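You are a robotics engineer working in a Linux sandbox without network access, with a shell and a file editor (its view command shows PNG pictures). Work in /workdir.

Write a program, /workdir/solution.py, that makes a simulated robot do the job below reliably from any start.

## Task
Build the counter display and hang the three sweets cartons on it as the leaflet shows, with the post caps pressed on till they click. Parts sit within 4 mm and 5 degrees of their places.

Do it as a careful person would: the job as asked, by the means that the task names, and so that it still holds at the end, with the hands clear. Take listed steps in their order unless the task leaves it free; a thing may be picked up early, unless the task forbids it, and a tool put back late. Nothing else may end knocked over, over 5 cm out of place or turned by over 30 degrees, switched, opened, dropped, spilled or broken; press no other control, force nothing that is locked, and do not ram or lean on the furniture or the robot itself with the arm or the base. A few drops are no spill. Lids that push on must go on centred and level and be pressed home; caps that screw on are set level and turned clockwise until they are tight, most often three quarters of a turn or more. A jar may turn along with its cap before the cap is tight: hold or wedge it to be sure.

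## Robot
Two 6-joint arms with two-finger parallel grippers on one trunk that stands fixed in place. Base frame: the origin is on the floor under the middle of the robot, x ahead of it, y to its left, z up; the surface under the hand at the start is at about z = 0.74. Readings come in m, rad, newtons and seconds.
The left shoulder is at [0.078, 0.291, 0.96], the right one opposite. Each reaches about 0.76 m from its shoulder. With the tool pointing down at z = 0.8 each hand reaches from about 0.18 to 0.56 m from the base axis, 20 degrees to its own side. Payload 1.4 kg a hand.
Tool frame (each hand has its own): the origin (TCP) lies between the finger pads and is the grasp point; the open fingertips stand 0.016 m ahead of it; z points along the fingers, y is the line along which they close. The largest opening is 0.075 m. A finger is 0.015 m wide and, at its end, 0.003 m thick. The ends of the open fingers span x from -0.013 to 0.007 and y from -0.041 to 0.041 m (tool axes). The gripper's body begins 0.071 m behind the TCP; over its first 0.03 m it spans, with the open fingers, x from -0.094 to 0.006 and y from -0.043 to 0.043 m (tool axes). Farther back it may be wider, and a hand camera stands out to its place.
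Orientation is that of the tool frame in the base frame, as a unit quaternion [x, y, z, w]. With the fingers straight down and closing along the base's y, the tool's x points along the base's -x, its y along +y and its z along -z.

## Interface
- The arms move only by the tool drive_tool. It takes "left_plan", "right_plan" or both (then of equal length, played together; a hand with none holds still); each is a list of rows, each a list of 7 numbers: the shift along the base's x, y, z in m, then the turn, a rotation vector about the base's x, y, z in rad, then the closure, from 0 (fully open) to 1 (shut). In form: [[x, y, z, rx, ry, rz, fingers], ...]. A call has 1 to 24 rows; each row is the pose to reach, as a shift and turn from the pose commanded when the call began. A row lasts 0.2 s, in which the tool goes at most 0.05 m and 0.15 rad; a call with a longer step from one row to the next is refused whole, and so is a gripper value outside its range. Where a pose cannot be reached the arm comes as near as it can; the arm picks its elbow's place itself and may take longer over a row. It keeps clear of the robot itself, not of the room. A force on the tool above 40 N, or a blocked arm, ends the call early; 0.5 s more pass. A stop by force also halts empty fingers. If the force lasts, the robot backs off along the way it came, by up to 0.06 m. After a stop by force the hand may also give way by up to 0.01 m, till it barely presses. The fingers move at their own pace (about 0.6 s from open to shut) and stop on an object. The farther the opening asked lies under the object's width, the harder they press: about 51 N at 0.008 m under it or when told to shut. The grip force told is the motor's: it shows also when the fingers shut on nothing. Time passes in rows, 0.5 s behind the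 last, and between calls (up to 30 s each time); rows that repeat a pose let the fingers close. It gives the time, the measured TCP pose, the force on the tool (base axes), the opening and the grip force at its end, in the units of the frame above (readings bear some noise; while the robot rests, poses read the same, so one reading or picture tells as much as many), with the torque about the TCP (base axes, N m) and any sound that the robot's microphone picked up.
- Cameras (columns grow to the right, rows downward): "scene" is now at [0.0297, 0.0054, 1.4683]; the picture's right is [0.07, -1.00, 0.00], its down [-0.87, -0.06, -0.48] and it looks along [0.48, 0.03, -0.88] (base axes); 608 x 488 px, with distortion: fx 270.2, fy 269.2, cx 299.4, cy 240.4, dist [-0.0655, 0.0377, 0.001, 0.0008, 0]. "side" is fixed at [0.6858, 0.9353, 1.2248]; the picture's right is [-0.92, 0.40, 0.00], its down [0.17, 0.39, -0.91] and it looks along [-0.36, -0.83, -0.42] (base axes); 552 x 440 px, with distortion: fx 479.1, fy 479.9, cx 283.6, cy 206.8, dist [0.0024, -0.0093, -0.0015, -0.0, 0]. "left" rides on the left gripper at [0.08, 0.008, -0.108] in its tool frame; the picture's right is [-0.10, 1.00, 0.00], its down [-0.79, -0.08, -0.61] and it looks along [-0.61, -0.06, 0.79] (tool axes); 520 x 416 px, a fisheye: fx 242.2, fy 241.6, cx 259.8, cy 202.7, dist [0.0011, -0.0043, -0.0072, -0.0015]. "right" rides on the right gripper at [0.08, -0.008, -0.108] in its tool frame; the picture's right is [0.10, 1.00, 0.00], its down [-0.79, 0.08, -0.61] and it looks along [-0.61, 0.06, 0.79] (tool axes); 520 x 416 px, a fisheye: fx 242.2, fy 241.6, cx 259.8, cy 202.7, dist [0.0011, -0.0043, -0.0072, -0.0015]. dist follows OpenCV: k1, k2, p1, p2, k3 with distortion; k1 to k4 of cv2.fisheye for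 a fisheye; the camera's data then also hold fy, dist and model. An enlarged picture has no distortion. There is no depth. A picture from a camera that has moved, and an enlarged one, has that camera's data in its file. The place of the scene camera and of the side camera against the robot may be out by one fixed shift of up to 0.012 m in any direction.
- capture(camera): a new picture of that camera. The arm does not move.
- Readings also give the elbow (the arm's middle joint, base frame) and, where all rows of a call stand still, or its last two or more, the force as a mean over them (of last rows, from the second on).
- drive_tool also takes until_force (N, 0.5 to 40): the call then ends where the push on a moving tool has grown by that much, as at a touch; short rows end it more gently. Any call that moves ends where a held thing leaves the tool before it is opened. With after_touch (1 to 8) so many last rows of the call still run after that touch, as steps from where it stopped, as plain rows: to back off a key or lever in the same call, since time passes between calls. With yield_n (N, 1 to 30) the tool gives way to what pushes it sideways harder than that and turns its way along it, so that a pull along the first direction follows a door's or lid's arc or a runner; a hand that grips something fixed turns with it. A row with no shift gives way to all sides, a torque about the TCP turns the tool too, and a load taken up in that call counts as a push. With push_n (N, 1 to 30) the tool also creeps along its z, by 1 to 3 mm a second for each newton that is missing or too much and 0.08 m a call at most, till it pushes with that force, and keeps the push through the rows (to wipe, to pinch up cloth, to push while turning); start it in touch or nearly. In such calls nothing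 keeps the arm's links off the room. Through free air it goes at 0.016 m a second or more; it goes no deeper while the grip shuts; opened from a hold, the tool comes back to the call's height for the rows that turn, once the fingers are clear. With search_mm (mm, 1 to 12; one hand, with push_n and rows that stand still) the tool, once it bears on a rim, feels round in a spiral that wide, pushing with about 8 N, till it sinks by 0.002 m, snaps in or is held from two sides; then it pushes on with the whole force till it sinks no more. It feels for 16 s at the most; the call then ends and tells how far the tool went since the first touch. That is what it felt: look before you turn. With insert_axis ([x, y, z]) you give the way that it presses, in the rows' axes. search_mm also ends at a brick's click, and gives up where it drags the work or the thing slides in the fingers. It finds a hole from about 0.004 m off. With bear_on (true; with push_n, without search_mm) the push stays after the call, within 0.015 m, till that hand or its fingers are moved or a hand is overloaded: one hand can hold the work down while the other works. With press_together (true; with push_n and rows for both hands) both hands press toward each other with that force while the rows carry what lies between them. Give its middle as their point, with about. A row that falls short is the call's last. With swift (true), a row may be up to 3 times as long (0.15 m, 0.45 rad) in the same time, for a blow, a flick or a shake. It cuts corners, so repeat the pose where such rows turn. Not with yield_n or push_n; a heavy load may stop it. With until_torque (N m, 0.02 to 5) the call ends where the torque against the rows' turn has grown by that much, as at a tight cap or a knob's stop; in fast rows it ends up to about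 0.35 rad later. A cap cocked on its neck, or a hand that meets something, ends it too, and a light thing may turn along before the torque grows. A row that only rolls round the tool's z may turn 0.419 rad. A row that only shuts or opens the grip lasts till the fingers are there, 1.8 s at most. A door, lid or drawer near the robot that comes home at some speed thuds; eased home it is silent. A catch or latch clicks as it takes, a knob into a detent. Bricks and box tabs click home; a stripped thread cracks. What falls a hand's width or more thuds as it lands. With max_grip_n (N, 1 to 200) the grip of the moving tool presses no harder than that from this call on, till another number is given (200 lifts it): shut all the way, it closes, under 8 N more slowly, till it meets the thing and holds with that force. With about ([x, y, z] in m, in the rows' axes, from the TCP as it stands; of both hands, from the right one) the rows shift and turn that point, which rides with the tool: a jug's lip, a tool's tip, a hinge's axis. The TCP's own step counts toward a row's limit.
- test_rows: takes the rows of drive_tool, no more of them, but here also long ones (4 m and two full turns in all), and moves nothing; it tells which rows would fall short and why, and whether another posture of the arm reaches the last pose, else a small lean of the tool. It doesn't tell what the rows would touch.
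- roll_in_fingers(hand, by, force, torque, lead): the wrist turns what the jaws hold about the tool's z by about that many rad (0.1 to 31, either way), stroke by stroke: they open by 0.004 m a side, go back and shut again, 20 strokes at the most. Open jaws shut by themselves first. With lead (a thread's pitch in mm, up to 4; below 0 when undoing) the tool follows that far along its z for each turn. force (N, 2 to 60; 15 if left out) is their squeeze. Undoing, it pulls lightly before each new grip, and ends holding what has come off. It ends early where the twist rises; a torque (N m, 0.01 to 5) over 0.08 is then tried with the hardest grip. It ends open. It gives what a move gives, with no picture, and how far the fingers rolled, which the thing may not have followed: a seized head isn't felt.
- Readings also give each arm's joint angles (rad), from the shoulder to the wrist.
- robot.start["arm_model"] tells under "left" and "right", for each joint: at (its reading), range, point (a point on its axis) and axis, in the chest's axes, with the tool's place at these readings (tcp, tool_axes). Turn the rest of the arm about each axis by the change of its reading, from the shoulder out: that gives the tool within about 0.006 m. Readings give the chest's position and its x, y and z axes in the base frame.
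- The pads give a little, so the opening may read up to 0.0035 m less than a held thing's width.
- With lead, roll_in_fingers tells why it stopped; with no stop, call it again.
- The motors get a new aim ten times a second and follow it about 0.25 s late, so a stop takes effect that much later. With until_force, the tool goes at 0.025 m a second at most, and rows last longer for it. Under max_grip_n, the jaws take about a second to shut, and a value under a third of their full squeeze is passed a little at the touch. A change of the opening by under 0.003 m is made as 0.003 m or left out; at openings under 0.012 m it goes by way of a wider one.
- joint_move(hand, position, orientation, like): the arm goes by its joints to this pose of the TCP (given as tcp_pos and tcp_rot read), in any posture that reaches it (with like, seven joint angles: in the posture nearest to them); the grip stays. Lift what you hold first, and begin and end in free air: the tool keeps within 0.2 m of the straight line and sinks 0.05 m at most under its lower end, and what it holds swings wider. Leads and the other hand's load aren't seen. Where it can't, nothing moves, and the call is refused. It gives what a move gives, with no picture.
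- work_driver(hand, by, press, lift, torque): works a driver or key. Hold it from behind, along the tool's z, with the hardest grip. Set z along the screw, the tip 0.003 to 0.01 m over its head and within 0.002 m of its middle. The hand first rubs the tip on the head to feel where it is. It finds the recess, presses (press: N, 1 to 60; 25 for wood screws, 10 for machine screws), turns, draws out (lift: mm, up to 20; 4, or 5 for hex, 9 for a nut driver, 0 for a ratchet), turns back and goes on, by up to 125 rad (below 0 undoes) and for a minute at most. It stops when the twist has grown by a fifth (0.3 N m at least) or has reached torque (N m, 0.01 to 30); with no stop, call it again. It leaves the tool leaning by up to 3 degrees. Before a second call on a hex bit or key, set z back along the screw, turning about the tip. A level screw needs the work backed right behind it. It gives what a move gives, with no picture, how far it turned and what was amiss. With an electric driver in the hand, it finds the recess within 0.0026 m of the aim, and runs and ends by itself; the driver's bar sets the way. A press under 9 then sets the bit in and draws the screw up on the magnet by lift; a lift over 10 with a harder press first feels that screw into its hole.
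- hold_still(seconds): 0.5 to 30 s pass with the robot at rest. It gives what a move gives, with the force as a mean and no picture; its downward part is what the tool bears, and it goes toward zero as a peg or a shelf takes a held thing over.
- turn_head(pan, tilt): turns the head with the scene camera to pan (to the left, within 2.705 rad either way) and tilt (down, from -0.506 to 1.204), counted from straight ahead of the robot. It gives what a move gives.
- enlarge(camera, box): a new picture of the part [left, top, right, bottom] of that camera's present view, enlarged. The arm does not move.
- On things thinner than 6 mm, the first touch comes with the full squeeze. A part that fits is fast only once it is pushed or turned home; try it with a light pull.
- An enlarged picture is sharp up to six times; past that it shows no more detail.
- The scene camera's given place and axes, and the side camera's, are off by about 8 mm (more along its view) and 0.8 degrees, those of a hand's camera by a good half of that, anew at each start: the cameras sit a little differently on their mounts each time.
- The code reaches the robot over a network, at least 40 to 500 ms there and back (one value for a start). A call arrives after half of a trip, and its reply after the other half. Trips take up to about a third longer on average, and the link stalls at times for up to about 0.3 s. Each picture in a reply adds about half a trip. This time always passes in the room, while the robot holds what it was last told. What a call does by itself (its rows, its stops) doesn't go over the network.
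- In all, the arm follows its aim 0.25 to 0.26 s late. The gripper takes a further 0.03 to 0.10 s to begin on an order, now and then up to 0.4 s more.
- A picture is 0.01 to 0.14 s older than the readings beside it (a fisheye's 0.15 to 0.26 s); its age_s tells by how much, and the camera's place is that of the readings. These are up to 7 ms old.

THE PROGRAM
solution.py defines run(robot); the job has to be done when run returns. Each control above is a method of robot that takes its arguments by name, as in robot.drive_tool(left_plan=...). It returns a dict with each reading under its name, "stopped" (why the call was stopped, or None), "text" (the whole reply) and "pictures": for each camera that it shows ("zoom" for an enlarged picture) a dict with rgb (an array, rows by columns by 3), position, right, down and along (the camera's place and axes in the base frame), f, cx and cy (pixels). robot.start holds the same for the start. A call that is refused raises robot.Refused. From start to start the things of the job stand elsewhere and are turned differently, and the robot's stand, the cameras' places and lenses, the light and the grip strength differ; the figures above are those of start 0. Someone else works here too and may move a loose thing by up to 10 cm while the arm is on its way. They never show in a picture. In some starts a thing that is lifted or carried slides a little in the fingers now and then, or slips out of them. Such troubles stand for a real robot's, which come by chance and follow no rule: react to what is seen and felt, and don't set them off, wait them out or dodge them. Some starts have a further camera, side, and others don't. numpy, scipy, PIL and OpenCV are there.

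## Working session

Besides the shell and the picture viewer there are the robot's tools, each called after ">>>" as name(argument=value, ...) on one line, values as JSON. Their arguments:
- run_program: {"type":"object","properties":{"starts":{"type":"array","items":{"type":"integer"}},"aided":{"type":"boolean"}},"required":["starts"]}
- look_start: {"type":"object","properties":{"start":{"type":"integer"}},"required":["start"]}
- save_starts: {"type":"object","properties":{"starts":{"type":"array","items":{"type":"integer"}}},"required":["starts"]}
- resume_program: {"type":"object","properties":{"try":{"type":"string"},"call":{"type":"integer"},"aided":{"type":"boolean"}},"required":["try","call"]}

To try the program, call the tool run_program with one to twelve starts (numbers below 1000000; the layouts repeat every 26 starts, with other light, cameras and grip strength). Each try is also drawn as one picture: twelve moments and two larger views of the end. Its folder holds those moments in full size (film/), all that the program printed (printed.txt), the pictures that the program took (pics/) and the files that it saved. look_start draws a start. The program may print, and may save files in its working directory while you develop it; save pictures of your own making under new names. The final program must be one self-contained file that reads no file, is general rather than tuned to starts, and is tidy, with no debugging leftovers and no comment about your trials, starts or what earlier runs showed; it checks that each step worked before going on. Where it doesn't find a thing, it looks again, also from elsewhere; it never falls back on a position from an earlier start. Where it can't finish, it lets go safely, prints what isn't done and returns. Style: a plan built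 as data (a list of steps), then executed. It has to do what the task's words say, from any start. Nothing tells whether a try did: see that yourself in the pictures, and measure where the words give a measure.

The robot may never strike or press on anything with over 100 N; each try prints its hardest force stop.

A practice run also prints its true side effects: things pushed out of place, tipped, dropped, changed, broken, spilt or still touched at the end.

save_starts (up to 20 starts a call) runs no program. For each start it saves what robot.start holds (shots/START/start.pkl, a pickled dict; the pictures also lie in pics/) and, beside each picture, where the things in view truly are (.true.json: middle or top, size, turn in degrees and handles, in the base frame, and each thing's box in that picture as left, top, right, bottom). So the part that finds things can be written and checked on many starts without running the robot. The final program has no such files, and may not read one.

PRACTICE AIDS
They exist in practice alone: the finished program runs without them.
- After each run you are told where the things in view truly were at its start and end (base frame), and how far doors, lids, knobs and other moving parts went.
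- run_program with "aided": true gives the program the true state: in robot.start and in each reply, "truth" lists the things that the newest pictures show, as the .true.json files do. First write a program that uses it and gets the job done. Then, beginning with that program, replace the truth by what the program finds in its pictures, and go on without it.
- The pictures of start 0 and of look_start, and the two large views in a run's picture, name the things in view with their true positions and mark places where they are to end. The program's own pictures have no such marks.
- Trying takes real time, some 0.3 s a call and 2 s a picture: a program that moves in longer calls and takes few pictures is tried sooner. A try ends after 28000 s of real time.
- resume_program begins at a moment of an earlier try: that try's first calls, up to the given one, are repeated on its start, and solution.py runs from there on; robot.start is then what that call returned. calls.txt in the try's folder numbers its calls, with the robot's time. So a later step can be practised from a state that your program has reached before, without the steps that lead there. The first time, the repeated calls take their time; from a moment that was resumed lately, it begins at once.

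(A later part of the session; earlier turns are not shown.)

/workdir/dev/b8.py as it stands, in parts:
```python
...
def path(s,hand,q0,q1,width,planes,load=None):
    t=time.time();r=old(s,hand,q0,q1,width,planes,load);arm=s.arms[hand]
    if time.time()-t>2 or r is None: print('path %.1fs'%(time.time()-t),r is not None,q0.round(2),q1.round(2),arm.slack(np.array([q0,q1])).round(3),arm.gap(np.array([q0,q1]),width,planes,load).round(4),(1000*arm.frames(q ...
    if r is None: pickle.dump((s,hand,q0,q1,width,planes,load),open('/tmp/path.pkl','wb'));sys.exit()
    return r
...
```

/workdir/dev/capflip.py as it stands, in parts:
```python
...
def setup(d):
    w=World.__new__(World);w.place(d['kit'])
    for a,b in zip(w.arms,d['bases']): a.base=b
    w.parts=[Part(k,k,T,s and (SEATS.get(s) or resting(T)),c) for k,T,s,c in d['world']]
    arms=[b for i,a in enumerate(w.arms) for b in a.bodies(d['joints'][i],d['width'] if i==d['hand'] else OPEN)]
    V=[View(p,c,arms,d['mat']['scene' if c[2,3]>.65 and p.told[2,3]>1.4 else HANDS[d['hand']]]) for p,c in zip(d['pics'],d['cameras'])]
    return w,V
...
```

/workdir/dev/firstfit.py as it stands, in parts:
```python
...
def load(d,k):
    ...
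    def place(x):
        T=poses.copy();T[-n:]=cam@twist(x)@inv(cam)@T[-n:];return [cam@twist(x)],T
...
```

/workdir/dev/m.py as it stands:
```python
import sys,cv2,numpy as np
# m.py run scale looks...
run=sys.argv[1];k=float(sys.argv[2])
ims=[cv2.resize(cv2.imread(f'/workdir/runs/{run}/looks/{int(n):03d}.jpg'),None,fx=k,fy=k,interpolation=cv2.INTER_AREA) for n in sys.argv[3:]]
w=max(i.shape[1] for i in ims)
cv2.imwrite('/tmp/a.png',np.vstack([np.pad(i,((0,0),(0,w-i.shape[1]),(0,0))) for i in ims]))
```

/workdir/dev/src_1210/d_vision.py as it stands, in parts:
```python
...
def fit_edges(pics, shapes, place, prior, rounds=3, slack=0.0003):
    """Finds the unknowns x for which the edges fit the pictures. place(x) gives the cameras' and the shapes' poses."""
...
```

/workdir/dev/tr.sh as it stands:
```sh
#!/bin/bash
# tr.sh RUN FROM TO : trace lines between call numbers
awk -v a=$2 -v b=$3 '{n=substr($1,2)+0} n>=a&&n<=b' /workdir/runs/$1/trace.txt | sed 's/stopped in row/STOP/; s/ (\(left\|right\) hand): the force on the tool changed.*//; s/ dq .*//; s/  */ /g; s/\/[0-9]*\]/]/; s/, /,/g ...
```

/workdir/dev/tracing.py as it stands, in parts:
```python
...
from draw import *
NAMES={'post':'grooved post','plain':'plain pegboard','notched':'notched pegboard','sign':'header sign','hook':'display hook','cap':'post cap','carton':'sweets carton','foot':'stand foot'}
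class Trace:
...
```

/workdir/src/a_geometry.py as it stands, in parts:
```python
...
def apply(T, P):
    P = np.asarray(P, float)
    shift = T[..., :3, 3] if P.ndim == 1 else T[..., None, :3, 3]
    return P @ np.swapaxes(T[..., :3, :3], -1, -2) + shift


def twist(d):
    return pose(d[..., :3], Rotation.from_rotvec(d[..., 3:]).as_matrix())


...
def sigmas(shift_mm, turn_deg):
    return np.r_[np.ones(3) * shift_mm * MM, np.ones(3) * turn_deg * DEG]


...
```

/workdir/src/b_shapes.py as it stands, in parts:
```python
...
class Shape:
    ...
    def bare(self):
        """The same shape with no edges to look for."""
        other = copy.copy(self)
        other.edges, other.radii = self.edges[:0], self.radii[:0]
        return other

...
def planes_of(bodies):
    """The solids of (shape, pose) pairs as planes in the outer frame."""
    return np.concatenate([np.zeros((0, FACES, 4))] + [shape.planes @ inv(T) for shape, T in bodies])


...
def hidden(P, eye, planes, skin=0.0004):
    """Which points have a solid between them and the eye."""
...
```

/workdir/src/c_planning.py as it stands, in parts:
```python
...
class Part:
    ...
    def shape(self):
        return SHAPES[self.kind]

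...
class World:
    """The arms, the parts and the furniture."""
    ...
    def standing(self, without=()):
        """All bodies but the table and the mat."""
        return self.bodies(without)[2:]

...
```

```bash
cd /workdir; cat runs/02[024]*/trace.txt | grep -v "^$" > /dev/null; for d in runs/02[024]*; do case $d in *208) continue;; esac; grep -o " [lr] m[0-9.]*/[0-9]*" $d/trace.txt; done | sed 's/.*m//; s/\// /' | awk '{b=int($1*20)/20; h[b]++; if($2<60) s[b]++} END{for(k in h) print k,h[k],s[k]+0}' | sort -n; grep -h " m0.[0-3]" runs/02[024]*/trace.txt | grep look | grep -v " l m" | cut -c1-150 | head -12; dev/tr.sh 024_start209 50 99 170 | grep -v miss
```

```text
0.05 1 0
0.1 7 7
0.15 3 2
0.2 1 0
0.4 5 0
0.45 28 0
0.5 153 0
0.55 429 0
0.6 463 1
0.65 266 11
0.7 82 2
0.75 35 0
0.8 5 0
[163 246/471] look045 r m0.10/48 cam[0.0 0.0 0.0 0.0 0.0 0.0] | post q0.09 d[0.3 -2.9 5.7 -0.9 -1.0 -0.5] ERR[6.0, -59.0, 45.3] yaw-4 tilt 32/42 | foo
[165 246/473] look046 r m0.07/99 cam[-0.0 -0.0 0.0 -0.0 -0.0 -0.0] | post q0.07 d[-0.5 2.2 2.4 -3.9 -14.3 -5.2] ERR[6.7, -58.4, 47.2] yaw-4 tilt 31/41
[167 246/479] look047 r m0.19/87 cam[0.0 -0.0 -0.0 -0.0 -0.0 -0.0] | post q0.19 d[2.6 -1.3 -0.7 2.2 -1.6 0.1] ERR[14.8, -67.4, 61.1] yaw-2 tilt 39/41 
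[169 246/481] look048 r m0.20/84 cam[-0.0 -0.0 0.0 -0.0 -0.0 -0.0] | post q0.20 d[2.4 -1.3 -0.6 2.2 -0.9 0.1] ERR[14.8, -67.3, 61.1] yaw-2 tilt 39/41 
[174 256/489] look049 r m0.12/51 cam[0.0 0.0 0.0 0.0 0.0 0.0] | post q0.11 d[-2.7 0.1 5.7 1.1 5.0 0.1] ERR[9.4, -38.6, 77.0] yaw-0 tilt 8/17 | foot qn
[175 256/490] look050 r m0.15/41 cam[0.0 0.0 0.0 0.0 0.0 0.0] | post q0.14 d[31.3 -1.2 9.2 5.8 -25.8 0.2] ERR[9.4, -38.7, 77.0] yaw-0 tilt 8/17 | foot
[176 256/493] look051 r m0.12/51 cam[-0.0 -0.0 -0.0 0.0 0.0 -0.0] | post q0.11 d[-6.7 -0.4 0.8 0.3 -1.3 -0.1] ERR[9.5, -38.8, 77.0] yaw-0 tilt 8/17 | 
[177 256/494] look052 r m0.14/50 cam[-0.0 0.0 -0.0 0.0 0.0 0.0] | post q0.13 d[-0.7 -0.6 -1.8 1.1 2.1 0.2] ERR[9.5, -38.8, 77.0] yaw-0 tilt 8/17 | foo
[180 261/499] look053 r m0.10/48 cam[0.0 0.0 0.0 -0.0 -0.0 -0.0] | post q0.09 d[-1.0 0.7 1.4 1.3 -1.4 -0.1] ERR[9.2, -38.8, 73.4] yaw-0 tilt 6/17 | fo
[181 261/500] look054 r m0.18/46 cam[-0.0 0.0 -0.0 0.0 0.0 0.0] | post q0.16 d[11.0 -1.8 6.1 4.6 -18.0 0.1] ERR[9.2, -38.9, 73.3] yaw-0 tilt 6/17 | fo
[182 261/503] look055 r m0.13/51 cam[-0.0 -0.0 0.0 -0.0 -0.0 -0.0] | post q0.12 d[-1.6 0.8 0.4 0.8 3.2 0.1] ERR[9.2, -38.9, 73.3] yaw-0 tilt 6/17 | fo
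[183 261/504] look056 r m0.11/50 cam[-0.0 -0.0 -0.0 0.0 0.0 -0.0] | post q0.11 d[7.8 -0.4 2.1 -1.0 -0.9 0.0] ERR[9.3, -39.0, 73.3] yaw-0 tilt 6/17 | f
[52 95] look022 r m0.70/160 cam[-1.8 -1.4 0.4 -0.1 0.3 -0.4] | post q0.70 d[0.4 0.4 -0.3 -0.0 0.2 -0.3] ERR[0.4,0.4,-0.3] yaw-0 tilt 0/0
[52 95] sits post [ 0.4 0.4 -0.3 -0. 0.2 -0.3]
[52 95] STATE 1 call 52
[53 95] leg post 1.1 right at [-4.0,0.0,148.0] z [0.87,0.0,-0.5] w24 -> socket 1 [25.0,-120.0,10.0]
[56 102] look023 r m0.82/139 cam[0.9 0.4 0.7 -0.0 0.1 0.2] | post q0.83 d[-0.2 0.0 0.4 -0.0 -0.1 -0.1] ERR[-0.2,0.0,0.4] yaw-0 tilt 0/0
[57 105] drive right 6 {'until_force': 12} F [-0.6,0.1,0.4] w 0.0367 0.0 
[59 108] drive right 1 {'max_grip_n': 50.0} F [-0.2,0.7,0.3] w 0.0238 53.7 
[63 109] look024 r m0.75/272 cam[0.7 -0.2 0.6 0.1 0.1 0.1] | post q0.78 d[0.1 0.6 -2.2 -0.6 -0.0 0.0] ERR[-0.3,-0.1,0.4] yaw0 tilt 2/2
[63 109] leg post 0.4 right at [-4.0,-1.0,151.0] z [0.87,0.01,-0.5] w24 -> socket 1 [25.0,-120.0,10.0]
[66 115] look025 r m0.78/104 cam[-1.1 0.4 1.8 -0.1 -0.2 -0.1] | post q0.79 d[-3.6 -0.4 5.9 -0.0 -4.3 -0.6] ERR[-4.0,1.0,40.0] yaw-1 tilt 7/7 | foot qnan d[0.0 0.0 0.0 0.0
[72 119] look026 r m0.64/235 cam[-0.0 0.1 1.0 -0.3 -0.4 0.1] | post q0.67 d[3.2 0.3 -0.8 0.4 -8.5 0.2] ERR[-5.7,-0.3,40.1] yaw-1 tilt 9/9 | foot q0.66 d[-0.3 0.2 0.4 -0.1
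[78 123] look027 r m0.64/328 cam[0.3 -0.0 0.9 -0.2 -0.2 0.1] | post q0.66 d[3.5 0.1 -0.7 0.2 -9.5 0.4] ERR[-5.4,-0.4,39.6] yaw-1 tilt 9/10 | foot q0.68 d[-0.1 -0.0 0.2 0.
[82 127] look028 r m0.65/253 cam[-0.4 0.4 0.9 -0.2 -0.2 0.1] | post q0.68 d[2.4 -0.0 -0.3 -0.0 -8.7 -0.0] ERR[-5.5,0.6,39.2] yaw-1 tilt 8/9 | foot q0.57 d[0.1 -0.2 -0.1 0
[86 133] probe 0.7
[87 137] probe 0.4
[88 142] probe 0.1
[92 144] look029 r m0.61/452 cam[-0.6 0.6 0.7 -0.2 -0.2 -0.0] | post q0.67 d[3.6 0.0 -0.4 0.0 -11.4 0.1] ERR[-6.9,-0.2,39.7] yaw-0 tilt 10/11 | foot q0.57 d[0.1 0.1 -0.0 
[92 144] TROUBLE the post has turned too far in the fingers 
[93 144] TROUBLE there is nowhere to put the post down 
[94 144] TROUBLE there is nowhere to put the post down 
[95 144] TROUBLE there is nowhere to put the post down 
[96 144] TROUBLE there is nowhere to put the post down 
[97 144] TROUBLE there is nowhere to put the post down 
[98 144] TROUBLE there is nowhere to put the post down 
[99 144] TROUBLE there is nowhere to put the post down 
```

```bash
cd /workdir/dev; python3 m.py 024_start209 0.8 25 26 28 29; ../dev/tr.sh 024_start209 63 92 120 | grep miss
```

```text
[64 115] miss r 10 [7.4,-5.4,9.4] [-0.8,-2.4,-0.6]
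[67 116] miss r 3 [4.3,4.2,4.7] [0.6,-1.5,-0.5]
[68 118] miss r 2 [0.9,1.4,0.3] [0.9,-0.3,0.0]
[69 119] miss r 2 [0.5,2.1,1.2] [0.5,-0.2,0.1]
[73 121] miss r 3 [1.8,2.8,1.2] [0.4,-0.7,0.2]
[74 122] miss r 2 [1.1,0.7,-0.0] [0.4,0.1,-0.3]
[75 123] miss r 2 [-0.9,-0.2,-3.4] [-0.0,0.3,-0.2]
[79 126] miss r 4 [2.3,-1.4,-0.3] [-0.4,-0.6,0.5]
[80 127] miss r 2 [0.1,-0.4,0.4] [-0.2,0.2,0.2]
[83 129] miss r 3 [2.4,-1.6,-0.5] [-0.3,-1.0,0.0]
[84 130] miss r 2 [1.1,-1.6,-0.7] [-0.2,0.1,-0.2]
[85 131] miss r 2 [-1.9,0.2,-0.9] [-0.3,0.5,0.1]
[86 133] miss r 5 [-2.9,-0.7,11.3] [-0.0,0.0,0.3]
[87 137] miss r 20 [-2.2,1.0,11.5] [-0.2,0.2,0.9]
[88 142] miss r 20 [-2.2,-0.4,11.8] [0.2,-0.1,1.2]
[89 144] miss r 4 [-3.8,-0.3,-2.5] [-0.1,1.1,0.5]
```

View /tmp/a.png

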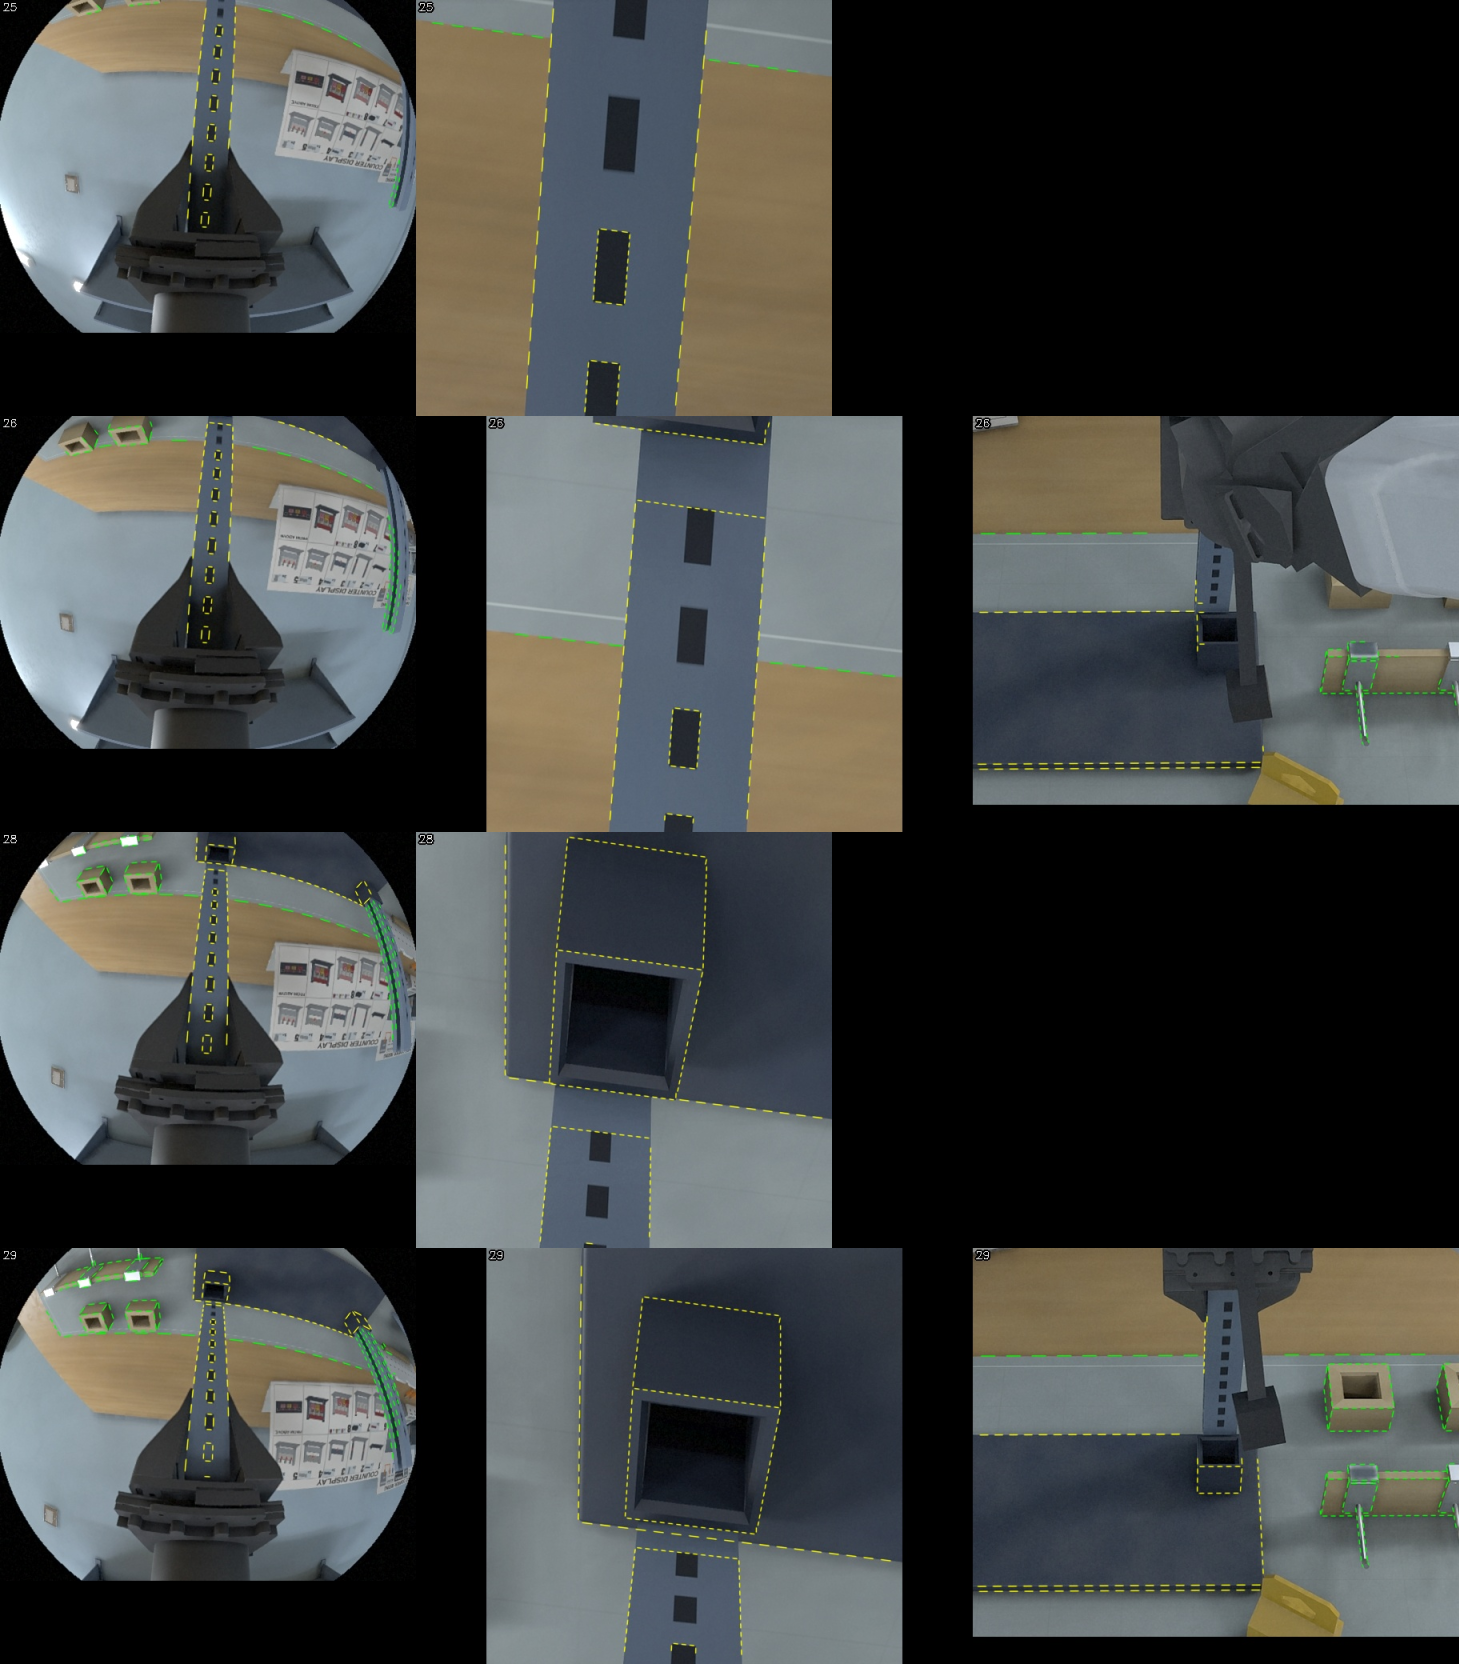

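```bash
cd /workdir; dev/tr.sh 024_start224 52 200 150 | grep -v "miss r [0-9] \|found.*carton\|way round" | sed -n '1,14p;24,60p' | cut -c1-150; grep -n "POST\b\|POST =" src/b_shapes.py; sed -n '/^FOOT/,$p' src/b_shapes.py | grep -v '^$' | head -24 | cut -c1-170
```

```text
[54 98] look023 r m0.68/139 cam[-2.4 -3.0 1.7 0.2 -0.0 -0.8] | post q0.76 d[-0.2 -0.9 -0.1 -1.6 0.5 -0.0] ERR[1.4,5.1,19.0] yaw-1 tilt 5/6 | foot qnan
[55 101] drive right 3 {} F [1.2,1.2,-2.3] w 0.0235 46.7 STOP 3 (right hand): the arm was blocked; the commanded pose is now the measured one
[58 106] look024 r m0.63/80 cam[-1.9 -1.3 0.8 0.2 -0.1 -0.4] | post q0.68 d[-0.3 0.9 -0.8 1.6 -0.2 -0.1] ERR[1.5,1.9,19.3] yaw-0 tilt 5/5 | foot qnan 
[62 112] probe 7.5
[63 114] drive right 3 {'until_force': 10} F [0.7,1.1,0.8] w 0.0237 47.8 STOP 2
[63 114] entered 22.2 short 0
[66 116] look025 r m0.72/150 cam[-0.9 -0.3 0.7 0.0 -0.2 -0.1] | post q0.78 d[-1.4 0.4 -0.1 0.8 3.3 0.3] ERR[2.9,1.9,19.2] yaw0 tilt 6/6 | foot qnan d[
[70 121] look026 r m0.62/74 cam[-2.4 -1.9 0.5 0.3 -0.0 -0.4] | post q0.67 d[-0.6 -1.0 -0.1 -1.9 0.8 0.0] ERR[2.1,3.6,18.2] yaw-0 tilt 6/6 | foot qnan 
[73 126] drive right 2 {} F [0.5,2.3,-2.2] w 0.0237 47.5 STOP 2 (right hand): the arm was blocked; the commanded pose is now the measured one
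[75 126] look027 r m0.71/138 cam[0.1 0.6 -0.8 -0.0 0.1 0.1] | post q0.76 d[-0.7 1.0 -0.8 1.9 1.0 0.0] ERR[1.7,0.7,19.7] yaw0 tilt 5/5 | foot qnan d[0.
[79 131] look028 r m0.62/73 cam[-1.7 -1.1 -0.0 0.2 0.0 -0.2] | post q0.67 d[-0.3 -0.6 -0.1 -1.0 -0.1 -0.1] ERR[2.4,2.2,19.5] yaw-0 tilt 6/6 | foot qna
[80 133] drive right 3 {} F [1.1,2.4,-1.7] w 0.0237 48.1 STOP 3 (right hand): the arm was blocked; the commanded pose is now the measured one
[83 138] probe 8.3
[84 140] drive right 3 {'until_force': 10} F [0.2,1.5,1.6] w 0.0237 48.2 STOP 3
[103 165] entered 22.6 short 0
[105 167] look033 r m0.60/70 cam[-0.5 0.6 0.7 0.0 -0.1 0.0] | post q0.64 d[-2.7 1.5 -0.3 2.9 4.5 0.1] ERR[4.4,1.7,20.0] yaw-1 tilt 7/7 | foot qnan d[0
[109 171] look034 r m0.62/64 cam[-1.3 -1.6 -0.3 0.1 0.1 -0.3] | post q0.69 d[-0.3 -1.0 -0.2 -2.0 1.1 -0.0] ERR[3.7,3.0,18.5] yaw-1 tilt 6/6 | foot qna
[111 175] drive right 3 {} F [-0.3,2.6,-2.4] w 0.0235 46.4 STOP 3 (right hand): the arm was blocked; the commanded pose is now the measured one
[113 177] look035 r m0.63/62 cam[0.0 0.2 -0.1 -0.0 0.0 0.0] | post q0.66 d[-1.0 1.3 -0.9 1.9 1.1 -0.2] ERR[3.1,2.4,19.6] yaw0 tilt 5/5 | foot qnan d[0
[117 181] look036 r m0.60/59 cam[-1.1 -1.5 -0.0 0.1 0.0 -0.3] | post q0.62 d[-0.9 -1.5 -0.1 -2.2 2.0 0.0] ERR[4.4,3.1,18.0] yaw-1 tilt 6/6 | foot qnan
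[121 187] probe 6.0
[122 189] drive right 3 {'until_force': 10} F [-0.8,-2.7,3.7] w 0.0237 47.4 STOP 3
[122 189] entered 20.8 short 0
[124 191] look037 r m0.61/64 cam[-0.5 -0.2 0.4 0.0 -0.0 -0.0] | post q0.65 d[-2.7 1.1 -0.2 1.5 3.1 -0.2] ERR[4.8,1.9,19.5] yaw-1 tilt 7/7 | foot qnan 
[128 196] look038 r m0.65/52 cam[-1.3 -2.3 -0.5 0.1 0.0 -0.4] | post q0.64 d[-0.9 -1.5 -0.1 -2.0 1.7 0.1] ERR[4.6,3.5,18.8] yaw-2 tilt 6/7 | foot qnan
[130 199] drive right 2 {} F [-0.6,-0.2,-1.9] w 0.0235 46.6 STOP 2 (right hand): the arm was blocked; the commanded pose is now the measured one
[132 201] look039 r m0.65/52 cam[0.0 -0.1 -0.3 0.0 0.0 0.0] | post q0.65 d[-0.7 1.6 -1.5 2.2 0.4 0.2] ERR[3.9,2.8,20.0] yaw-0 tilt 5/5 | foot qnan d[0
[136 205] look040 r m0.67/49 cam[-0.3 -0.9 -0.8 0.1 0.1 -0.1] | post q0.63 d[-0.6 -1.8 -0.3 -2.7 1.1 0.2] ERR[3.7,4.9,19.4] yaw-1 tilt 6/6 | foot qnan
[139 210] drive right 2 {} F [0.9,-0.9,-2.4] w 0.0235 46.5 STOP 2 (right hand): the arm was blocked; the commanded pose is now the measured one
[140 211] probe 13.0
[141 213] drive right 3 {'until_force': 10} F [0.4,0.7,1.1] w 0.0237 47.7 STOP 3
[141 213] entered 20.9 short 0
[143 215] look041 r m0.67/54 cam[0.1 0.7 0.2 -0.0 -0.0 0.1] | post q0.66 d[-2.9 1.7 -0.8 2.8 4.3 -0.1] ERR[5.2,2.7,19.5] yaw-2 tilt 7/8 | foot qnan d[
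[147 220] look042 r m0.69/47 cam[0.2 0.5 0.4 -0.0 -0.0 0.1] | post q0.65 d[-0.9 -1.8 -0.2 -2.8 1.6 0.2] ERR[4.2,4.6,21.6] yaw-2 tilt 6/7 | foot qnan d
[151 224] look043 r m0.70/47 cam[-0.0 0.0 -0.0 0.0 0.0 0.0] | post q0.66 d[-1.0 -2.6 -0.2 -3.8 1.5 0.4] ERR[3.6,7.1,22.4] yaw-2 tilt 6/7 | foot qnan d
[155 228] look044 r m0.66/50 cam[0.0 -0.0 -0.0 0.0 -0.0 -0.0] | post q0.62 d[-1.4 -3.4 -0.5 -5.1 1.9 0.9] ERR[2.3,8.3,23.8] yaw-2 tilt 6/8 | foot qnan
[159 234] probe -12.0
[160 239] miss r 20 [2.0,8.3,21.6] [5.8,-3.2,2.2]
[160 239] probe -12.2
[161 244] miss r 20 [2.0,11.3,24.2] [6.9,-3.4,3.2]
[161 244] probe -15.3
[162 246] drive right 4 {} F [-0.6,-1.0,-1.7] w 0.0237 46.8 STOP 4 (right hand): the held thing left the tool; the commanded pose is now the measured 
[163 246] look045 r m0.10/48 cam[0.0 0.0 0.0 0.0 0.0 0.0] | post q0.09 d[0.3 -2.9 5.7 -0.9 -1.0 -0.5] ERR[6.0,-59.0,45.3] yaw-4 tilt 32/42 | foot qnan
[165 246] look046 r m0.07/99 cam[-0.0 -0.0 0.0 -0.0 -0.0 -0.0] | post q0.07 d[-0.5 2.2 2.4 -3.9 -14.3 -5.2] ERR[6.7,-58.4,47.2] yaw-4 tilt 31/41 | foo
[165 246] seek in hand 0.05 0.43 [-4. 10. 39. 11. 3. 3.]
[167 246] look047 r m0.19/87 cam[0.0 -0.0 -0.0 -0.0 -0.0 -0.0] | post q0.19 d[2.6 -1.3 -0.7 2.2 -1.6 0.1] ERR[14.8,-67.4,61.1] yaw-2 tilt 39/41 | foot
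[169 246] look048 r m0.20/84 cam[-0.0 -0.0 0.0 -0.0 -0.0 -0.0] | post q0.20 d[2.4 -1.3 -0.6 2.2 -0.9 0.1] ERR[14.8,-67.3,61.1] yaw-2 tilt 39/41 | foot
[169 246] TROUBLE the post is not to be made out in the right hand 
[170 246] leg post 1.9 right at [-6.0,7.0,139.0] z [0.99,0.0,0.14] w24 -> socket 0 [25.0,120.0,10.0]
[171 254] TROUBLE the right arm did not get through: None 
[172 254] leg post 3.1 right at [-6.0,7.0,139.0] z [0.99,0.0,0.14] w24 -> socket 0 [25.0,120.0,10.0]
FOOT = Shape(box(span(64.7), span(149.8), (2.3, 9.8)),
             *[box(span(13.8, POST_X), span(15.8, s * POST_Y), (9.8, 45)) for s in (-1, 1)], spacing=1000)
TABLE = Shape(solid(box((-250, 600), (-600, 1500), (-60, TABLE_Z))), spacing=2000)
ROOM = Shape(solid(prism(rect((165, 420), (40, 520), TABLE_Z), rect((260, 420), (40, 520), 270))),
             solid(box((170, 500), (480, 1200), (TABLE_Z, 150))), solid(box((-40, 170), (540, 1200), (TABLE_Z, 10))),
             solid(box((480, 600), span(1500), (-100, 1500))), spacing=2000)
def slots():
    return [(loop([(x, -2.5, z - 5.5), (x, 2.5, z - 5.5), (x, 2.5, z + 5.5), (x, -2.5, z + 5.5)]), [])
            for x in (-10.1, 10.1) for z in 45 + 20 * np.arange(9)]
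def notched_board():
    top = [(-114, 85)]
    for y in sorted(NOTCHES):
        top += [(y - 12.5, 85), (y - 10.5, 81), (y - 10.5, 77), (y + 10.5, 77), (y + 10.5, 81), (y + 12.5, 85)]
    top.append((114, 85))
    teeth = [solid(plate(span(3), t)) for t in ([(-114, 77)] + top[:4], top[4:10], top[10:16], top[16:] + [(114, 77)])]
    return Shape(lines(plate(span(3), [(-114, 0)] + top + [(114, 0)])), solid(box(span(3), span(114), (0, 77))), *teeth)
def carton():
    tab = [(-26, 65), (-26, 89), (-19, 96), (19, 96), (26, 89), (26, 65)]
    hole = [(-12, 71), (-12, 80), (0, 88), (12, 80), (12, 71)]
    frame = ([(-26, 65), (-26, 71), (26, 71), (26, 65)], [(-26, 88), (-26, 89), (-19, 96), (19, 96), (26, 89), (26, 88)],
             *[[(s * 26, 71), (s * 26, 88), (s * 12, 88), (s * 12, 71)] for s in (1, -1)])
    return Shape(box(span(17), span(26), (0, 50)), prism(rect(span(17), span(26), 50), rect(span(1.5), span(26), 65.5)),
                 lines(plate(span(1.5), tab)), lines(plate(span(1.5), hole)), *[solid(plate(span(1.5), f)) for f in frame])
def hook():
```

```bash
cd /workdir; dev/tr.sh 024_start224 30 54 150 | cut -c1-150; dev/tr.sh 024_start224 184 330 130 | grep -v "miss \|carton\|way round\|found cap" | head -40
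```

```text
[30 52] leg post 1.2 right at [-4.0,0.0,148.0] z [0.87,0.0,-0.5] w24 -> socket 0 [25.0,120.0,10.0]
[31 73] miss r 18 [0.0,0.0,0.2] [-0.0,-0.2,-0.1]
[33 73] look019 r m0.77/208 cam[2.1 -0.0 3.7 -0.0 0.1 0.3] | post q0.84 d[-0.2 0.3 0.3 -0.1 -0.1 -0.1] ERR[-0.2,0.3,0.3] yaw-0 tilt 0/0
[34 77] drive right 6 {'until_force': 12} F [-0.6,-0.6,0.0] w 0.037 0.1 
[34 77] miss r 6 [0.2,-0.5,-1.4] [0.6,0.5,0.1]
[35 78] miss r 2 [0.6,1.3,0.2] [-0.1,0.1,-0.1]
[36 79] miss r 2 [0.7,-0.6,-0.2] [-0.1,-0.1,-0.3]
[37 81] drive right 1 {'max_grip_n': 50.0} F [0.5,0.2,0.2] w 0.0237 47.9 
[38 83] miss r 6 [-1.6,0.2,-1.4] [-0.2,0.4,0.1]
[41 83] look020 r m0.73/353 cam[-0.5 -0.8 0.8 -0.0 0.0 0.0] | post q0.72 d[-1.3 0.7 1.9 -0.3 -0.2 -0.0] ERR[-0.2,0.5,20.5] yaw-0 tilt 1/1
[41 83] leg post 0.4 right at [-3.0,-1.0,147.0] z [0.86,0.0,-0.5] w24 -> socket 0 [25.0,120.0,10.0]
[42 88] miss r 14 [-0.3,-12.2,-2.5] [-4.4,0.2,-0.1]
[44 88] look021 r m0.76/147 cam[-2.0 -1.4 1.6 0.0 -0.1 -0.5] | post q0.79 d[0.1 -0.1 -0.2 -0.2 0.1 0.1] ERR[-0.2,1.8,20.9] yaw-0 tilt 5/5 | foot q0.74
[45 90] miss r 3 [-0.4,-12.6,-5.6] [-4.8,-0.1,-0.3]
[46 92] miss r 3 [0.4,-11.6,-4.5] [-4.3,0.0,-0.2]
[47 93] miss r 3 [-0.2,-9.9,-3.0] [-3.6,0.3,-0.1]
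[49 93] look022 r m0.69/149 cam[-2.4 -1.9 -0.1 0.1 0.1 -0.7] | post q0.76 d[0.1 -0.3 -0.1 -0.7 -0.3 -0.1] ERR[-0.9,3.7,20.0] yaw-0 tilt 5/5 | foot q0.
[50 96] miss r 3 [0.2,-11.4,-5.5] [-4.7,-0.1,-0.2]
[51 97] miss r 3 [0.1,-10.6,-5.4] [-3.7,-0.2,-0.4]
[52 98] miss r 2 [1.1,-8.2,-4.6] [-3.3,-0.2,-0.4]
[54 98] look023 r m0.68/139 cam[-2.4 -3.0 1.7 0.2 -0.0 -0.8] | post q0.76 d[-0.2 -0.9 -0.1 -1.6 0.5 -0.0] ERR[1.4,5.1,19.0] yaw-1 tilt 5/6 | foot qnan
[184 261] leg post 5.3 right at [-6.0,7.0,139.0] z [0.99,0.0,0.14] w24 -> air [-125.0,-244.0,199.0]
[185 267] drive right 19 {} F [1.4,1.5,-1.2] w 0.0011 0.1 STOP 7 (right hand): the held thing left the tool; the commanded pose is
[185 267] TROUBLE the post slipped out of the right hand 
[186 270] drive right 5 {'until_force': 8} F [-0.1,0.5,0.6] w 0.0 45.5 
[197 278] found post None v1.00 m0.10(t5) v1.00 m0.08(t2) v1.00 m0.05(t2)
[199 290] look058 l m0.58/226 cam[-1.9 0.6 -0.3 -0.1 -0.1 -0.0]
[199 290] found post None v1.00 m0.10(t5) v1.00 m0.09(t1) v1.00 m0.05(t2)
[201 298] look060 l m0.54/177 cam[-1.4 0.9 1.2 0.1 0.1 0.0]
[201 298] found post None v1.00 m0.10(t1) v1.00 m0.08(t2) v1.00 m0.05(t2)
[203 306] look062 l m0.55/234 cam[-1.7 -0.4 0.3 -0.1 -0.0 0.0]
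[203 306] found post None v1.00 m0.09(t3) v1.00 m0.08(t3) v1.00 m0.04(t2)
[205 316] look064 l m0.53/187 cam[0.2 1.2 1.2 -0.1 -0.1 0.0]
[205 316] found post None v1.00 m0.09(t3) v1.00 m0.08(t3) v1.00 m0.04(t2)
[208 332] look066 r m0.63/123 cam[-1.5 -0.1 -0.4 -0.1 -0.2 -0.1]
[208 332] found post None v1.00 m0.09(t3) v1.00 m0.07(t2) v1.00 m0.04(t2)
[210 342] look068 r m0.64/213 cam[-1.4 0.0 -1.7 0.0 -0.1 -0.0]
[210 342] found post None v1.00 m0.09(t3) v1.00 m0.07(t2) v1.00 m0.06(t3)
[212 352] look070 r m0.60/190 cam[0.3 -1.0 -0.8 -0.1 0.1 0.1]
[212 352] found post None v1.00 m0.09(t3) v1.00 m0.07(t2) v1.00 m0.04(t2)
[214 363] look072 r m0.66/180 cam[-0.3 -0.2 0.1 0.1 0.3 -0.1]
[214 363] found post None v1.00 m0.09(t3) v1.00 m0.07(t2) v1.00 m0.06(t3)
[216 376] leg post 1.8 right at [-4.0,0.0,188.0] z [0.87,0.0,-0.5] w24 -> socket 0 [25.0,120.0,10.0]
[220 380] look074 r m0.82/208 cam[-1.9 1.3 0.9 -0.2 -0.3 0.0] | post q0.82 d[0.2 0.2 0.2 -0.2 -0.1 0.1] ERR[0.2,-1.8,0.2] yaw0 til
[221 385] drive right 6 {'until_force': 12} F [-1.1,-0.1,0.8] w 0.037 0.0 
[224 389] drive right 1 {'max_grip_n': 50.0} F [-0.3,0.4,0.6] w 0.0237 49.2 
[228 391] look075 r m0.76/275 cam[-0.5 0.7 0.9 -0.1 0.1 0.1] | post q0.78 d[-0.1 0.4 1.4 -0.3 -0.4 0.1] ERR[-0.9,-1.7,0.1] yaw-0 t
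[228 391] leg post 1.8 right at [-4.0,0.0,188.0] z [0.87,0.0,-0.5] w24 -> socket 0 [25.0,120.0,10.0]
[230 396] look076 r m0.71/60 cam[1.3 1.8 -0.3 -0.1 0.1 0.4] | post q0.71 d[-0.0 -0.1 -0.2 -0.0 0.2 0.1] ERR[2.7,-1.1,-1.3] yaw1 ti
[234 400] look077 r m0.66/66 cam[1.2 0.7 -0.9 0.0 0.1 0.3] | post q0.71 d[0.0 0.0 -0.0 -0.0 0.0 0.0] ERR[3.5,-2.4,-1.9] yaw0 tilt 
[238 406] probe 12.2
[239 408] drive right 3 {'until_force': 10} F [1.1,1.6,-1.9] w 0.0237 49.2 
[240 409] entered -1.2 short 0
[244 413] look078 r m0.68/143 cam[1.0 2.5 -1.4 0.0 -0.0 0.5] | post q0.72 d[1.5 1.0 -0.7 -0.4 0.4 -0.2] ERR[1.5,-1.0,-0.3] yaw-0 t
[244 413] sits post [ 1.5 1. -0.7 -0.4 0.4 -0.2]
[244 413] STATE 1 call 244
[255 422] found post None v1.00 m0.09(t2) v1.00 m0.06(t1) v1.00 m0.06(t5)
[257 434] look080 l m0.56/226 cam[-0.6 0.4 0.0 -0.0 -0.0 -0.1]
[257 434] found post None v1.00 m0.08(t2) v1.00 m0.06(t1) v1.00 m0.05(t5)
[259 442] look082 l m0.53/237 cam[1.7 1.0 0.3 0.2 -0.1 -0.3]
[259 442] found post None v1.00 m0.08(t2) v1.00 m0.06(t1) v1.00 m0.05(t5)
```

```bash
cd /workdir/dev; cat capflip.py | head -24; grep -n '"post"' ../src/b_shapes.py | cut -c1-250; sed -n '/def showing/,/^    def [a-z_]*(self/p' ../src/c_planning.py; sed -n '/def riddance/,/^    def [a-z_]*(self/p' ../src/c_planning.py
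```

```text
from t12 import *
def setup(d):
    w=World.__new__(World);w.place(d['kit'])
    for a,b in zip(w.arms,d['bases']): a.base=b
    w.parts=[Part(k,k,T,s and (SEATS.get(s) or resting(T)),c) for k,T,s,c in d['world']]
    arms=[b for i,a in enumerate(w.arms) for b in a.bodies(d['joints'][i],d['width'] if i==d['hand'] else OPEN)]
    V=[View(p,c,arms,d['mat']['scene' if c[2,3]>.65 and p.told[2,3]>1.4 else HANDS[d['hand']]]) for p,c in zip(d['pics'],d['cameras'])]
    return w,V
def stat(T,v,bodies):
    facing=-T[:3,2]@unit(v.eye-T[:3,3])
    if facing<.25: return None
    t=np.linspace(-.6,.6,6);ring=np.vstack([np.c_[t*0+s,t,t*0] for s in(1,-1)]+[np.c_[t,t*0+s,t*0] for s in(1,-1)])
    P=np.array([apply(T,ring*[r,r+2,0]*MM) for r in(10.5,11,11.5,7,8,9)])
    ok=v.clear(P.reshape(-1,3),bodies).reshape(6,-1).all(0)
    if ok.sum()<8: return None
    L=v.sample(v.colours[2],P.reshape(-1,3)).reshape(6,-1)[:,ok]
    d=np.median(L[:3],0)-np.median(L[3:],0)
    return facing,ok.sum(),*np.percentile(d,[25,50]),np.median(L[3:])
if __name__=='__main__':
  R=[]
  for f in sorted(glob.glob('/workdir/runs/01[5-9]*/looks/*.pkl')):
    d=pickle.load(open(f,'rb'))
    if d['kinds'][:1]!=['cap'] or 'bases' not in d or d['K'] is None: continue
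    d=load(f);w,V=setup(d);T=d['found'][0];c=apply(T,SHAPES['cap'].centre)
230:    "post": Shape(box((-10, -3.4), span(12), (0, 250)), box((3.4, 10), span(12), (0, 250)),
    def showing(self, part, grasp, start, eye, n=20000):
        """A posture near start in which a held part turns its telling side to the eye, and the hand's camera sees the mat."""
        arm, planes = self.arms[grasp.hand], self.planes(grasp.hand, [part])
        middles = apply(inv(self.kit), self.rng.uniform([0.22, -0.2, 0.95], [0.42, 0.2, 1.2], (n, 3)))
        places = pose(middles, Rotation.random(n, self.rng).as_matrix()) @ pose(-part.shape.centre)
        tools = places @ grasp.tool
        q = arm.solve(tools)
        facing = np.abs((places[:, :3, :3] @ TELLING_SIDE[part.kind] * unit(eye - middles)).sum(1))
        astray = 1 + (tools[:, :3, :3] @ HAND_SIGHT * unit(middles)).sum(1)
        cost = np.where(arm.slack(q) > 0.12, 8 * np.abs(facing - 0.8) + 2 * astray + 2 * norm((q - start) * LEVER, axis=1), np.inf)
        best = hopeful(cost, 150)
        best = best[arm.gap(q[best], grasp.width, planes, (part.shape, inv(grasp.tool))) > 0.025]
        covered = [hidden(apply(places[k], part.shape.points), eye, planes_of(arm.bodies(q[k], grasp.width)), -MM).mean() for k in best]
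        return q[best[(cost[best] + 6 * np.array(covered)).argmin()]] if len(best) else start

    def meeting(self, part, place, mine, other, without=()):
    def riddance(self, part, grasp):
        """The best way to be rid of a held part: into a spare seat, or else onto the mat as flat as the hand can lay it."""
        tilts = rot(X, np.array([0, 15, -15, 30, -30]) * DEG)[:, None] @ rot(Y, np.arange(-60, 61, 15) * DEG)
        faces = pose(R=tilts.reshape(-1, 3, 3) @ DOWN @ grasp.tool[:3, :3].T) @ pose(-part.shape.centre)
        faces[:, 2, 3] -= np.minimum(lowest([(part.shape, faces)]), lowest(hand_bodies(faces @ grasp.tool, opening(grasp.width))) - MM)
        faces = faces[np.argsort(apply(faces, part.shape.centre)[:, 2])]
        for seats in (self.spare_seats(part, self.rng), *[self.free_spots(part, faces[:n], self.rng) for n in (3, 12, 45)]):
            for k in hopeful(self.hopes(poses_of(seats), grasp[None])[:, 0] + [s.cost for s in seats], 60):
                if np.isfinite(self.reach(part, seats[k], grasp[None])[0][0]):
                    return Leg(0, grasp, seats[k])

    def route(self, part, starts, goal, without=()):
```

```bash
cd /workdir/dev; cat > postslide.py <<'E'
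from capflip import *
def evidence(part,T,views,bodies):
    bodies=bodies+views[-1].arms
    shapes,poses=[part.shape]+[s.bare() for s,_ in bodies],[p for _,p in bodies]
    f=fit_edges([v.pic for v in views],shapes,lambda x:([v.camera for v in views],np.array([T@twist(x)]+poses)),np.diag(sigmas(.4,.2)**2),rounds=1,slack=.0005)
    return (f.match-.3).sum()
if __name__=='__main__':
  out=[]
  for f in sorted(glob.glob('/workdir/runs/02[024]*/looks/0[0-4]*.pkl')):
    d=pickle.load(open(f,'rb'))
    if d['kinds'][:1]!=['post'] or d['K'] is None: continue
    held=[i for i,(k,T,s,c) in enumerate(d['world']) if k=='post' and s is None and T is not None]
    if not held: continue
    d=load(f);w,V=setup(d);p=w.parts[held[0]];T=d['found'][0];c=apply(T,p.shape.centre)
    ts=[apply(inv(d['K']),t['centre']) for t in d['truth'] if t['name']=='grooved post']
    e=min((t-c for t in ts),key=norm)
    if norm(e[:2])>.012: continue
    k0=round((e@T[:3,2])/.02)
    ev=np.array([evidence(p,T@at(z=20*(k0+k)),V,w.standing([p])) for k in range(-3,4)])
    out.append((ev[3]-np.delete(ev,3).max(),f[14:-4].replace('/looks',''),len(d['kinds']),k0,len(V),(ev-ev[3]).round().astype(int).tolist()))
  out.sort();print(len(out),np.percentile([o[0] for o in out],[10,25,50,75]))
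  for o in out[:28]: print('%.1f'%o[0],*o[1:])
E
OMP_NUM_THREADS=1 python3 postslide.py 2>&1 | tail -30 | cut -c1-150
```

```text
94 [-0.94   0.41   3.514  6.   ]
-2.3 024_start221/021 2 0 1 [1, 2, 1, 0, 1, -4, -5]
-1.5 024_start208/023 2 0 1 [1, 1, 1, 0, -2, -5, -7]
-1.4 024_start224/032 2 -1 1 [-4, -1, 1, 0, 0, -3, -6]
-1.2 024_start224/037 2 -1 1 [-3, -1, 1, 0, 1, -2, -4]
-1.1 024_start208/027 2 0 1 [1, 1, -1, 0, -4, -5, -8]
-1.0 022_start158/025 2 0 1 [-1, 1, 1, 0, -1, -4, -7]
-1.0 022_start1000/021 2 0 1 [-1, 0, 1, 0, 1, -3, -6]
-1.0 024_start224/033 2 -1 1 [-1, -1, 1, 0, -1, -3, -4]
-1.0 022_start158/026 2 0 1 [0, 1, 1, 0, -1, -4, -7]
-0.9 024_start224/034 2 -1 1 [-4, -3, 0, 0, 1, -1, -2]
-0.9 020_start173/021 2 0 1 [0, 0, 1, 0, 0, -4, -7]
-0.7 024_start224/025 2 -1 2 [-2, 1, -1, 0, -11, -21, -35]
-0.7 022_start164/025 2 0 1 [0, 1, 0, 0, -3, -5, -7]
-0.6 024_start215/021 2 0 1 [-2, 0, 1, 0, -1, -4, -7]
-0.5 020_start162/038 2 0 1 [-1, 0, 1, 0, -3, -5, -7]
-0.5 024_start225/021 2 0 1 [-1, -1, 0, 0, -1, -5, -9]
-0.4 024_start224/031 2 -1 1 [-3, 0, 0, 0, 0, -2, -4]
-0.3 024_start224/028 2 -1 1 [-4, 0, 0, 0, -1, -4, -5]
-0.2 024_start224/026 2 -1 1 [-2, -1, 0, 0, -2, -4, -5]
-0.0 024_start215/025 2 0 1 [0, 0, -1, 0, -3, -5, -7]
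0.1 024_start224/039 2 -1 1 [-2, 0, 0, 0, 0, -1, -4]
0.2 024_start211/025 2 0 2 [-1, -2, 0, 0, -3, -5, -7]
0.3 024_start224/029 2 -1 1 [-3, -2, 0, 0, -3, -4, -5]
0.4 024_start224/024 2 -1 1 [-4, -3, 0, 0, -2, -3, -5]
0.5 024_start209/025 2 -2 2 [-2, -1, -1, 0, -4, -15, -30]
0.8 024_start209/021 2 0 1 [-5, -2, -1, 0, -1, -3, -5]
0.8 024_start224/027 2 -1 2 [-5, -2, -1, 0, -8, -20, -32]
0.9 024_start224/030 2 -1 1 [-3, -2, -1, 0, -1, -5, -6]
```

```bash
cd /workdir/dev; cat > /tmp/q4.py <<'E'
import sys; sys.path.insert(0,'/workdir/dev')
from capflip import *
seen=set()
for f in sorted(glob.glob('/workdir/runs/02[024]*/looks/0[0-4]*.pkl')):
    d=pickle.load(open(f,'rb'))
    if d['kinds'][:2]!=['post','foot'] or d['K'] is None: continue
    T=d['found'][0];key=(f.split('/')[3],T[1,3]>0)
    if key in seen: continue
    seen.add(key)
    w=World.__new__(World);w.place(d['kit'])
    for a,b in zip(w.arms,d['bases']): a.base=b
    arms=[b for i,a in enumerate(w.arms) for b in a.bodies(d['joints'][i],d['width'] if i==d['hand'] else OPEN)]
    eye=apply(inv(d['kit']),np.array([.0297,.0054,1.4683]))
    zs=np.arange(0,251,25);out=''
    for z in zs:
        P=apply(T,np.array([[-10,y,z] for y in(-12,0,12)])*MM);out+='%d'%(~hidden(P,eye,planes_of(arms))).sum()
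    g=inv(T)@d['tool']
    print(key[0][-8:],int(key[1]),out,'%d'%(g[2,3]*1000),'%.1f'%g[2,2],'%.1f'%g[2,0],end=' | ' if len(seen)%3 else '\n')
E
OMP_NUM_THREADS=1 python3 /tmp/q4.py 2>&1 | tail -14 | cut -c1-150
```

```text
start162 1 00000000033 126 -0.3 -1.0 | start162 0 00000000000 149 -0.5 -0.9 | start163 1 00000000133 126 -0.3 -1.0
start163 0 00000000000 148 -0.5 -0.9 | start173 1 00000000033 127 -0.3 -1.0 | start173 0 32000000000 147 -0.5 -0.9
tart1000 1 00000000033 125 -0.3 -1.0 | tart1000 0 33100000000 148 -0.5 -0.9 | start158 1 00000000000 208 -0.0 -1.0
start158 0 00000000003 127 -0.3 -1.0 | start164 1 33333100000 186 -0.3 -1.0 | start164 0 00000000000 148 -0.5 -0.9
start177 1 00000000033 128 -0.3 -1.0 | start177 0 33332000000 149 -0.5 -0.9 | start208 1 00000000133 126 -0.3 -1.0
start208 0 00000000000 146 -0.5 -0.9 | start209 1 00000000000 166 -0.3 -1.0 | start209 0 00000000000 144 -0.6 -0.8
start211 1 00000000003 185 -0.0 -1.0 | start211 0 11000000000 148 -0.5 -0.9 | start214 1 00000000033 126 -0.3 -1.0
start214 0 00000000000 148 -0.5 -0.9 | start215 1 00000000033 128 -0.3 -1.0 | start215 0 00000000000 147 -0.5 -0.9
start217 1 21000000000 148 -0.5 -0.9 | start217 0 10000000023 127 -0.3 -1.0 | start221 1 00000000033 127 -0.3 -1.0
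start221 0 33311000000 150 -0.5 -0.9 | start222 1 00000000000 147 -0.5 -0.9 | start222 0 00000000000 147 -0.5 -0.9
start224 1 00000000000 147 -0.5 -0.9 | start225 1 00000000033 128 -0.3 -1.0 | start225 0 33100000000 148 -0.5 -0.9
```

```bash
cd /workdir/dev; cat > /tmp/q5.py <<'E'
import sys; sys.path.insert(0,'/workdir/dev')
from capflip import *
ims=[]
for n in '024_start221/021 024_start208/023 024_start224/024 022_start158/025 022_start1000/021 022_start164/025 024_start209/025 024_start211/021 024_start215/025 020_start162/038'.split():
    d=pickle.load(open('/workdir/runs/%s.pkl'%n.replace('/','/looks/'),'rb'))
    im=(255*(d['pics'][0].rgb[:300,225:315,::-1]/255.)**.6).astype(np.uint8);im=cv2.resize(im,None,fx=2,fy=2,interpolation=cv2.INTER_CUBIC)
    cv2.putText(im,'%d'%((inv(d['found'][0])@d['tool'])[2,3]*1000),(3,13),0,.5,(0,255,255),1);ims.append(im)
cv2.imwrite('/tmp/a.png',np.hstack(ims))
E
OMP_NUM_THREADS=1 python3 /tmp/q5.py 2>&1 | tail -3
```

```text
(no output)
```

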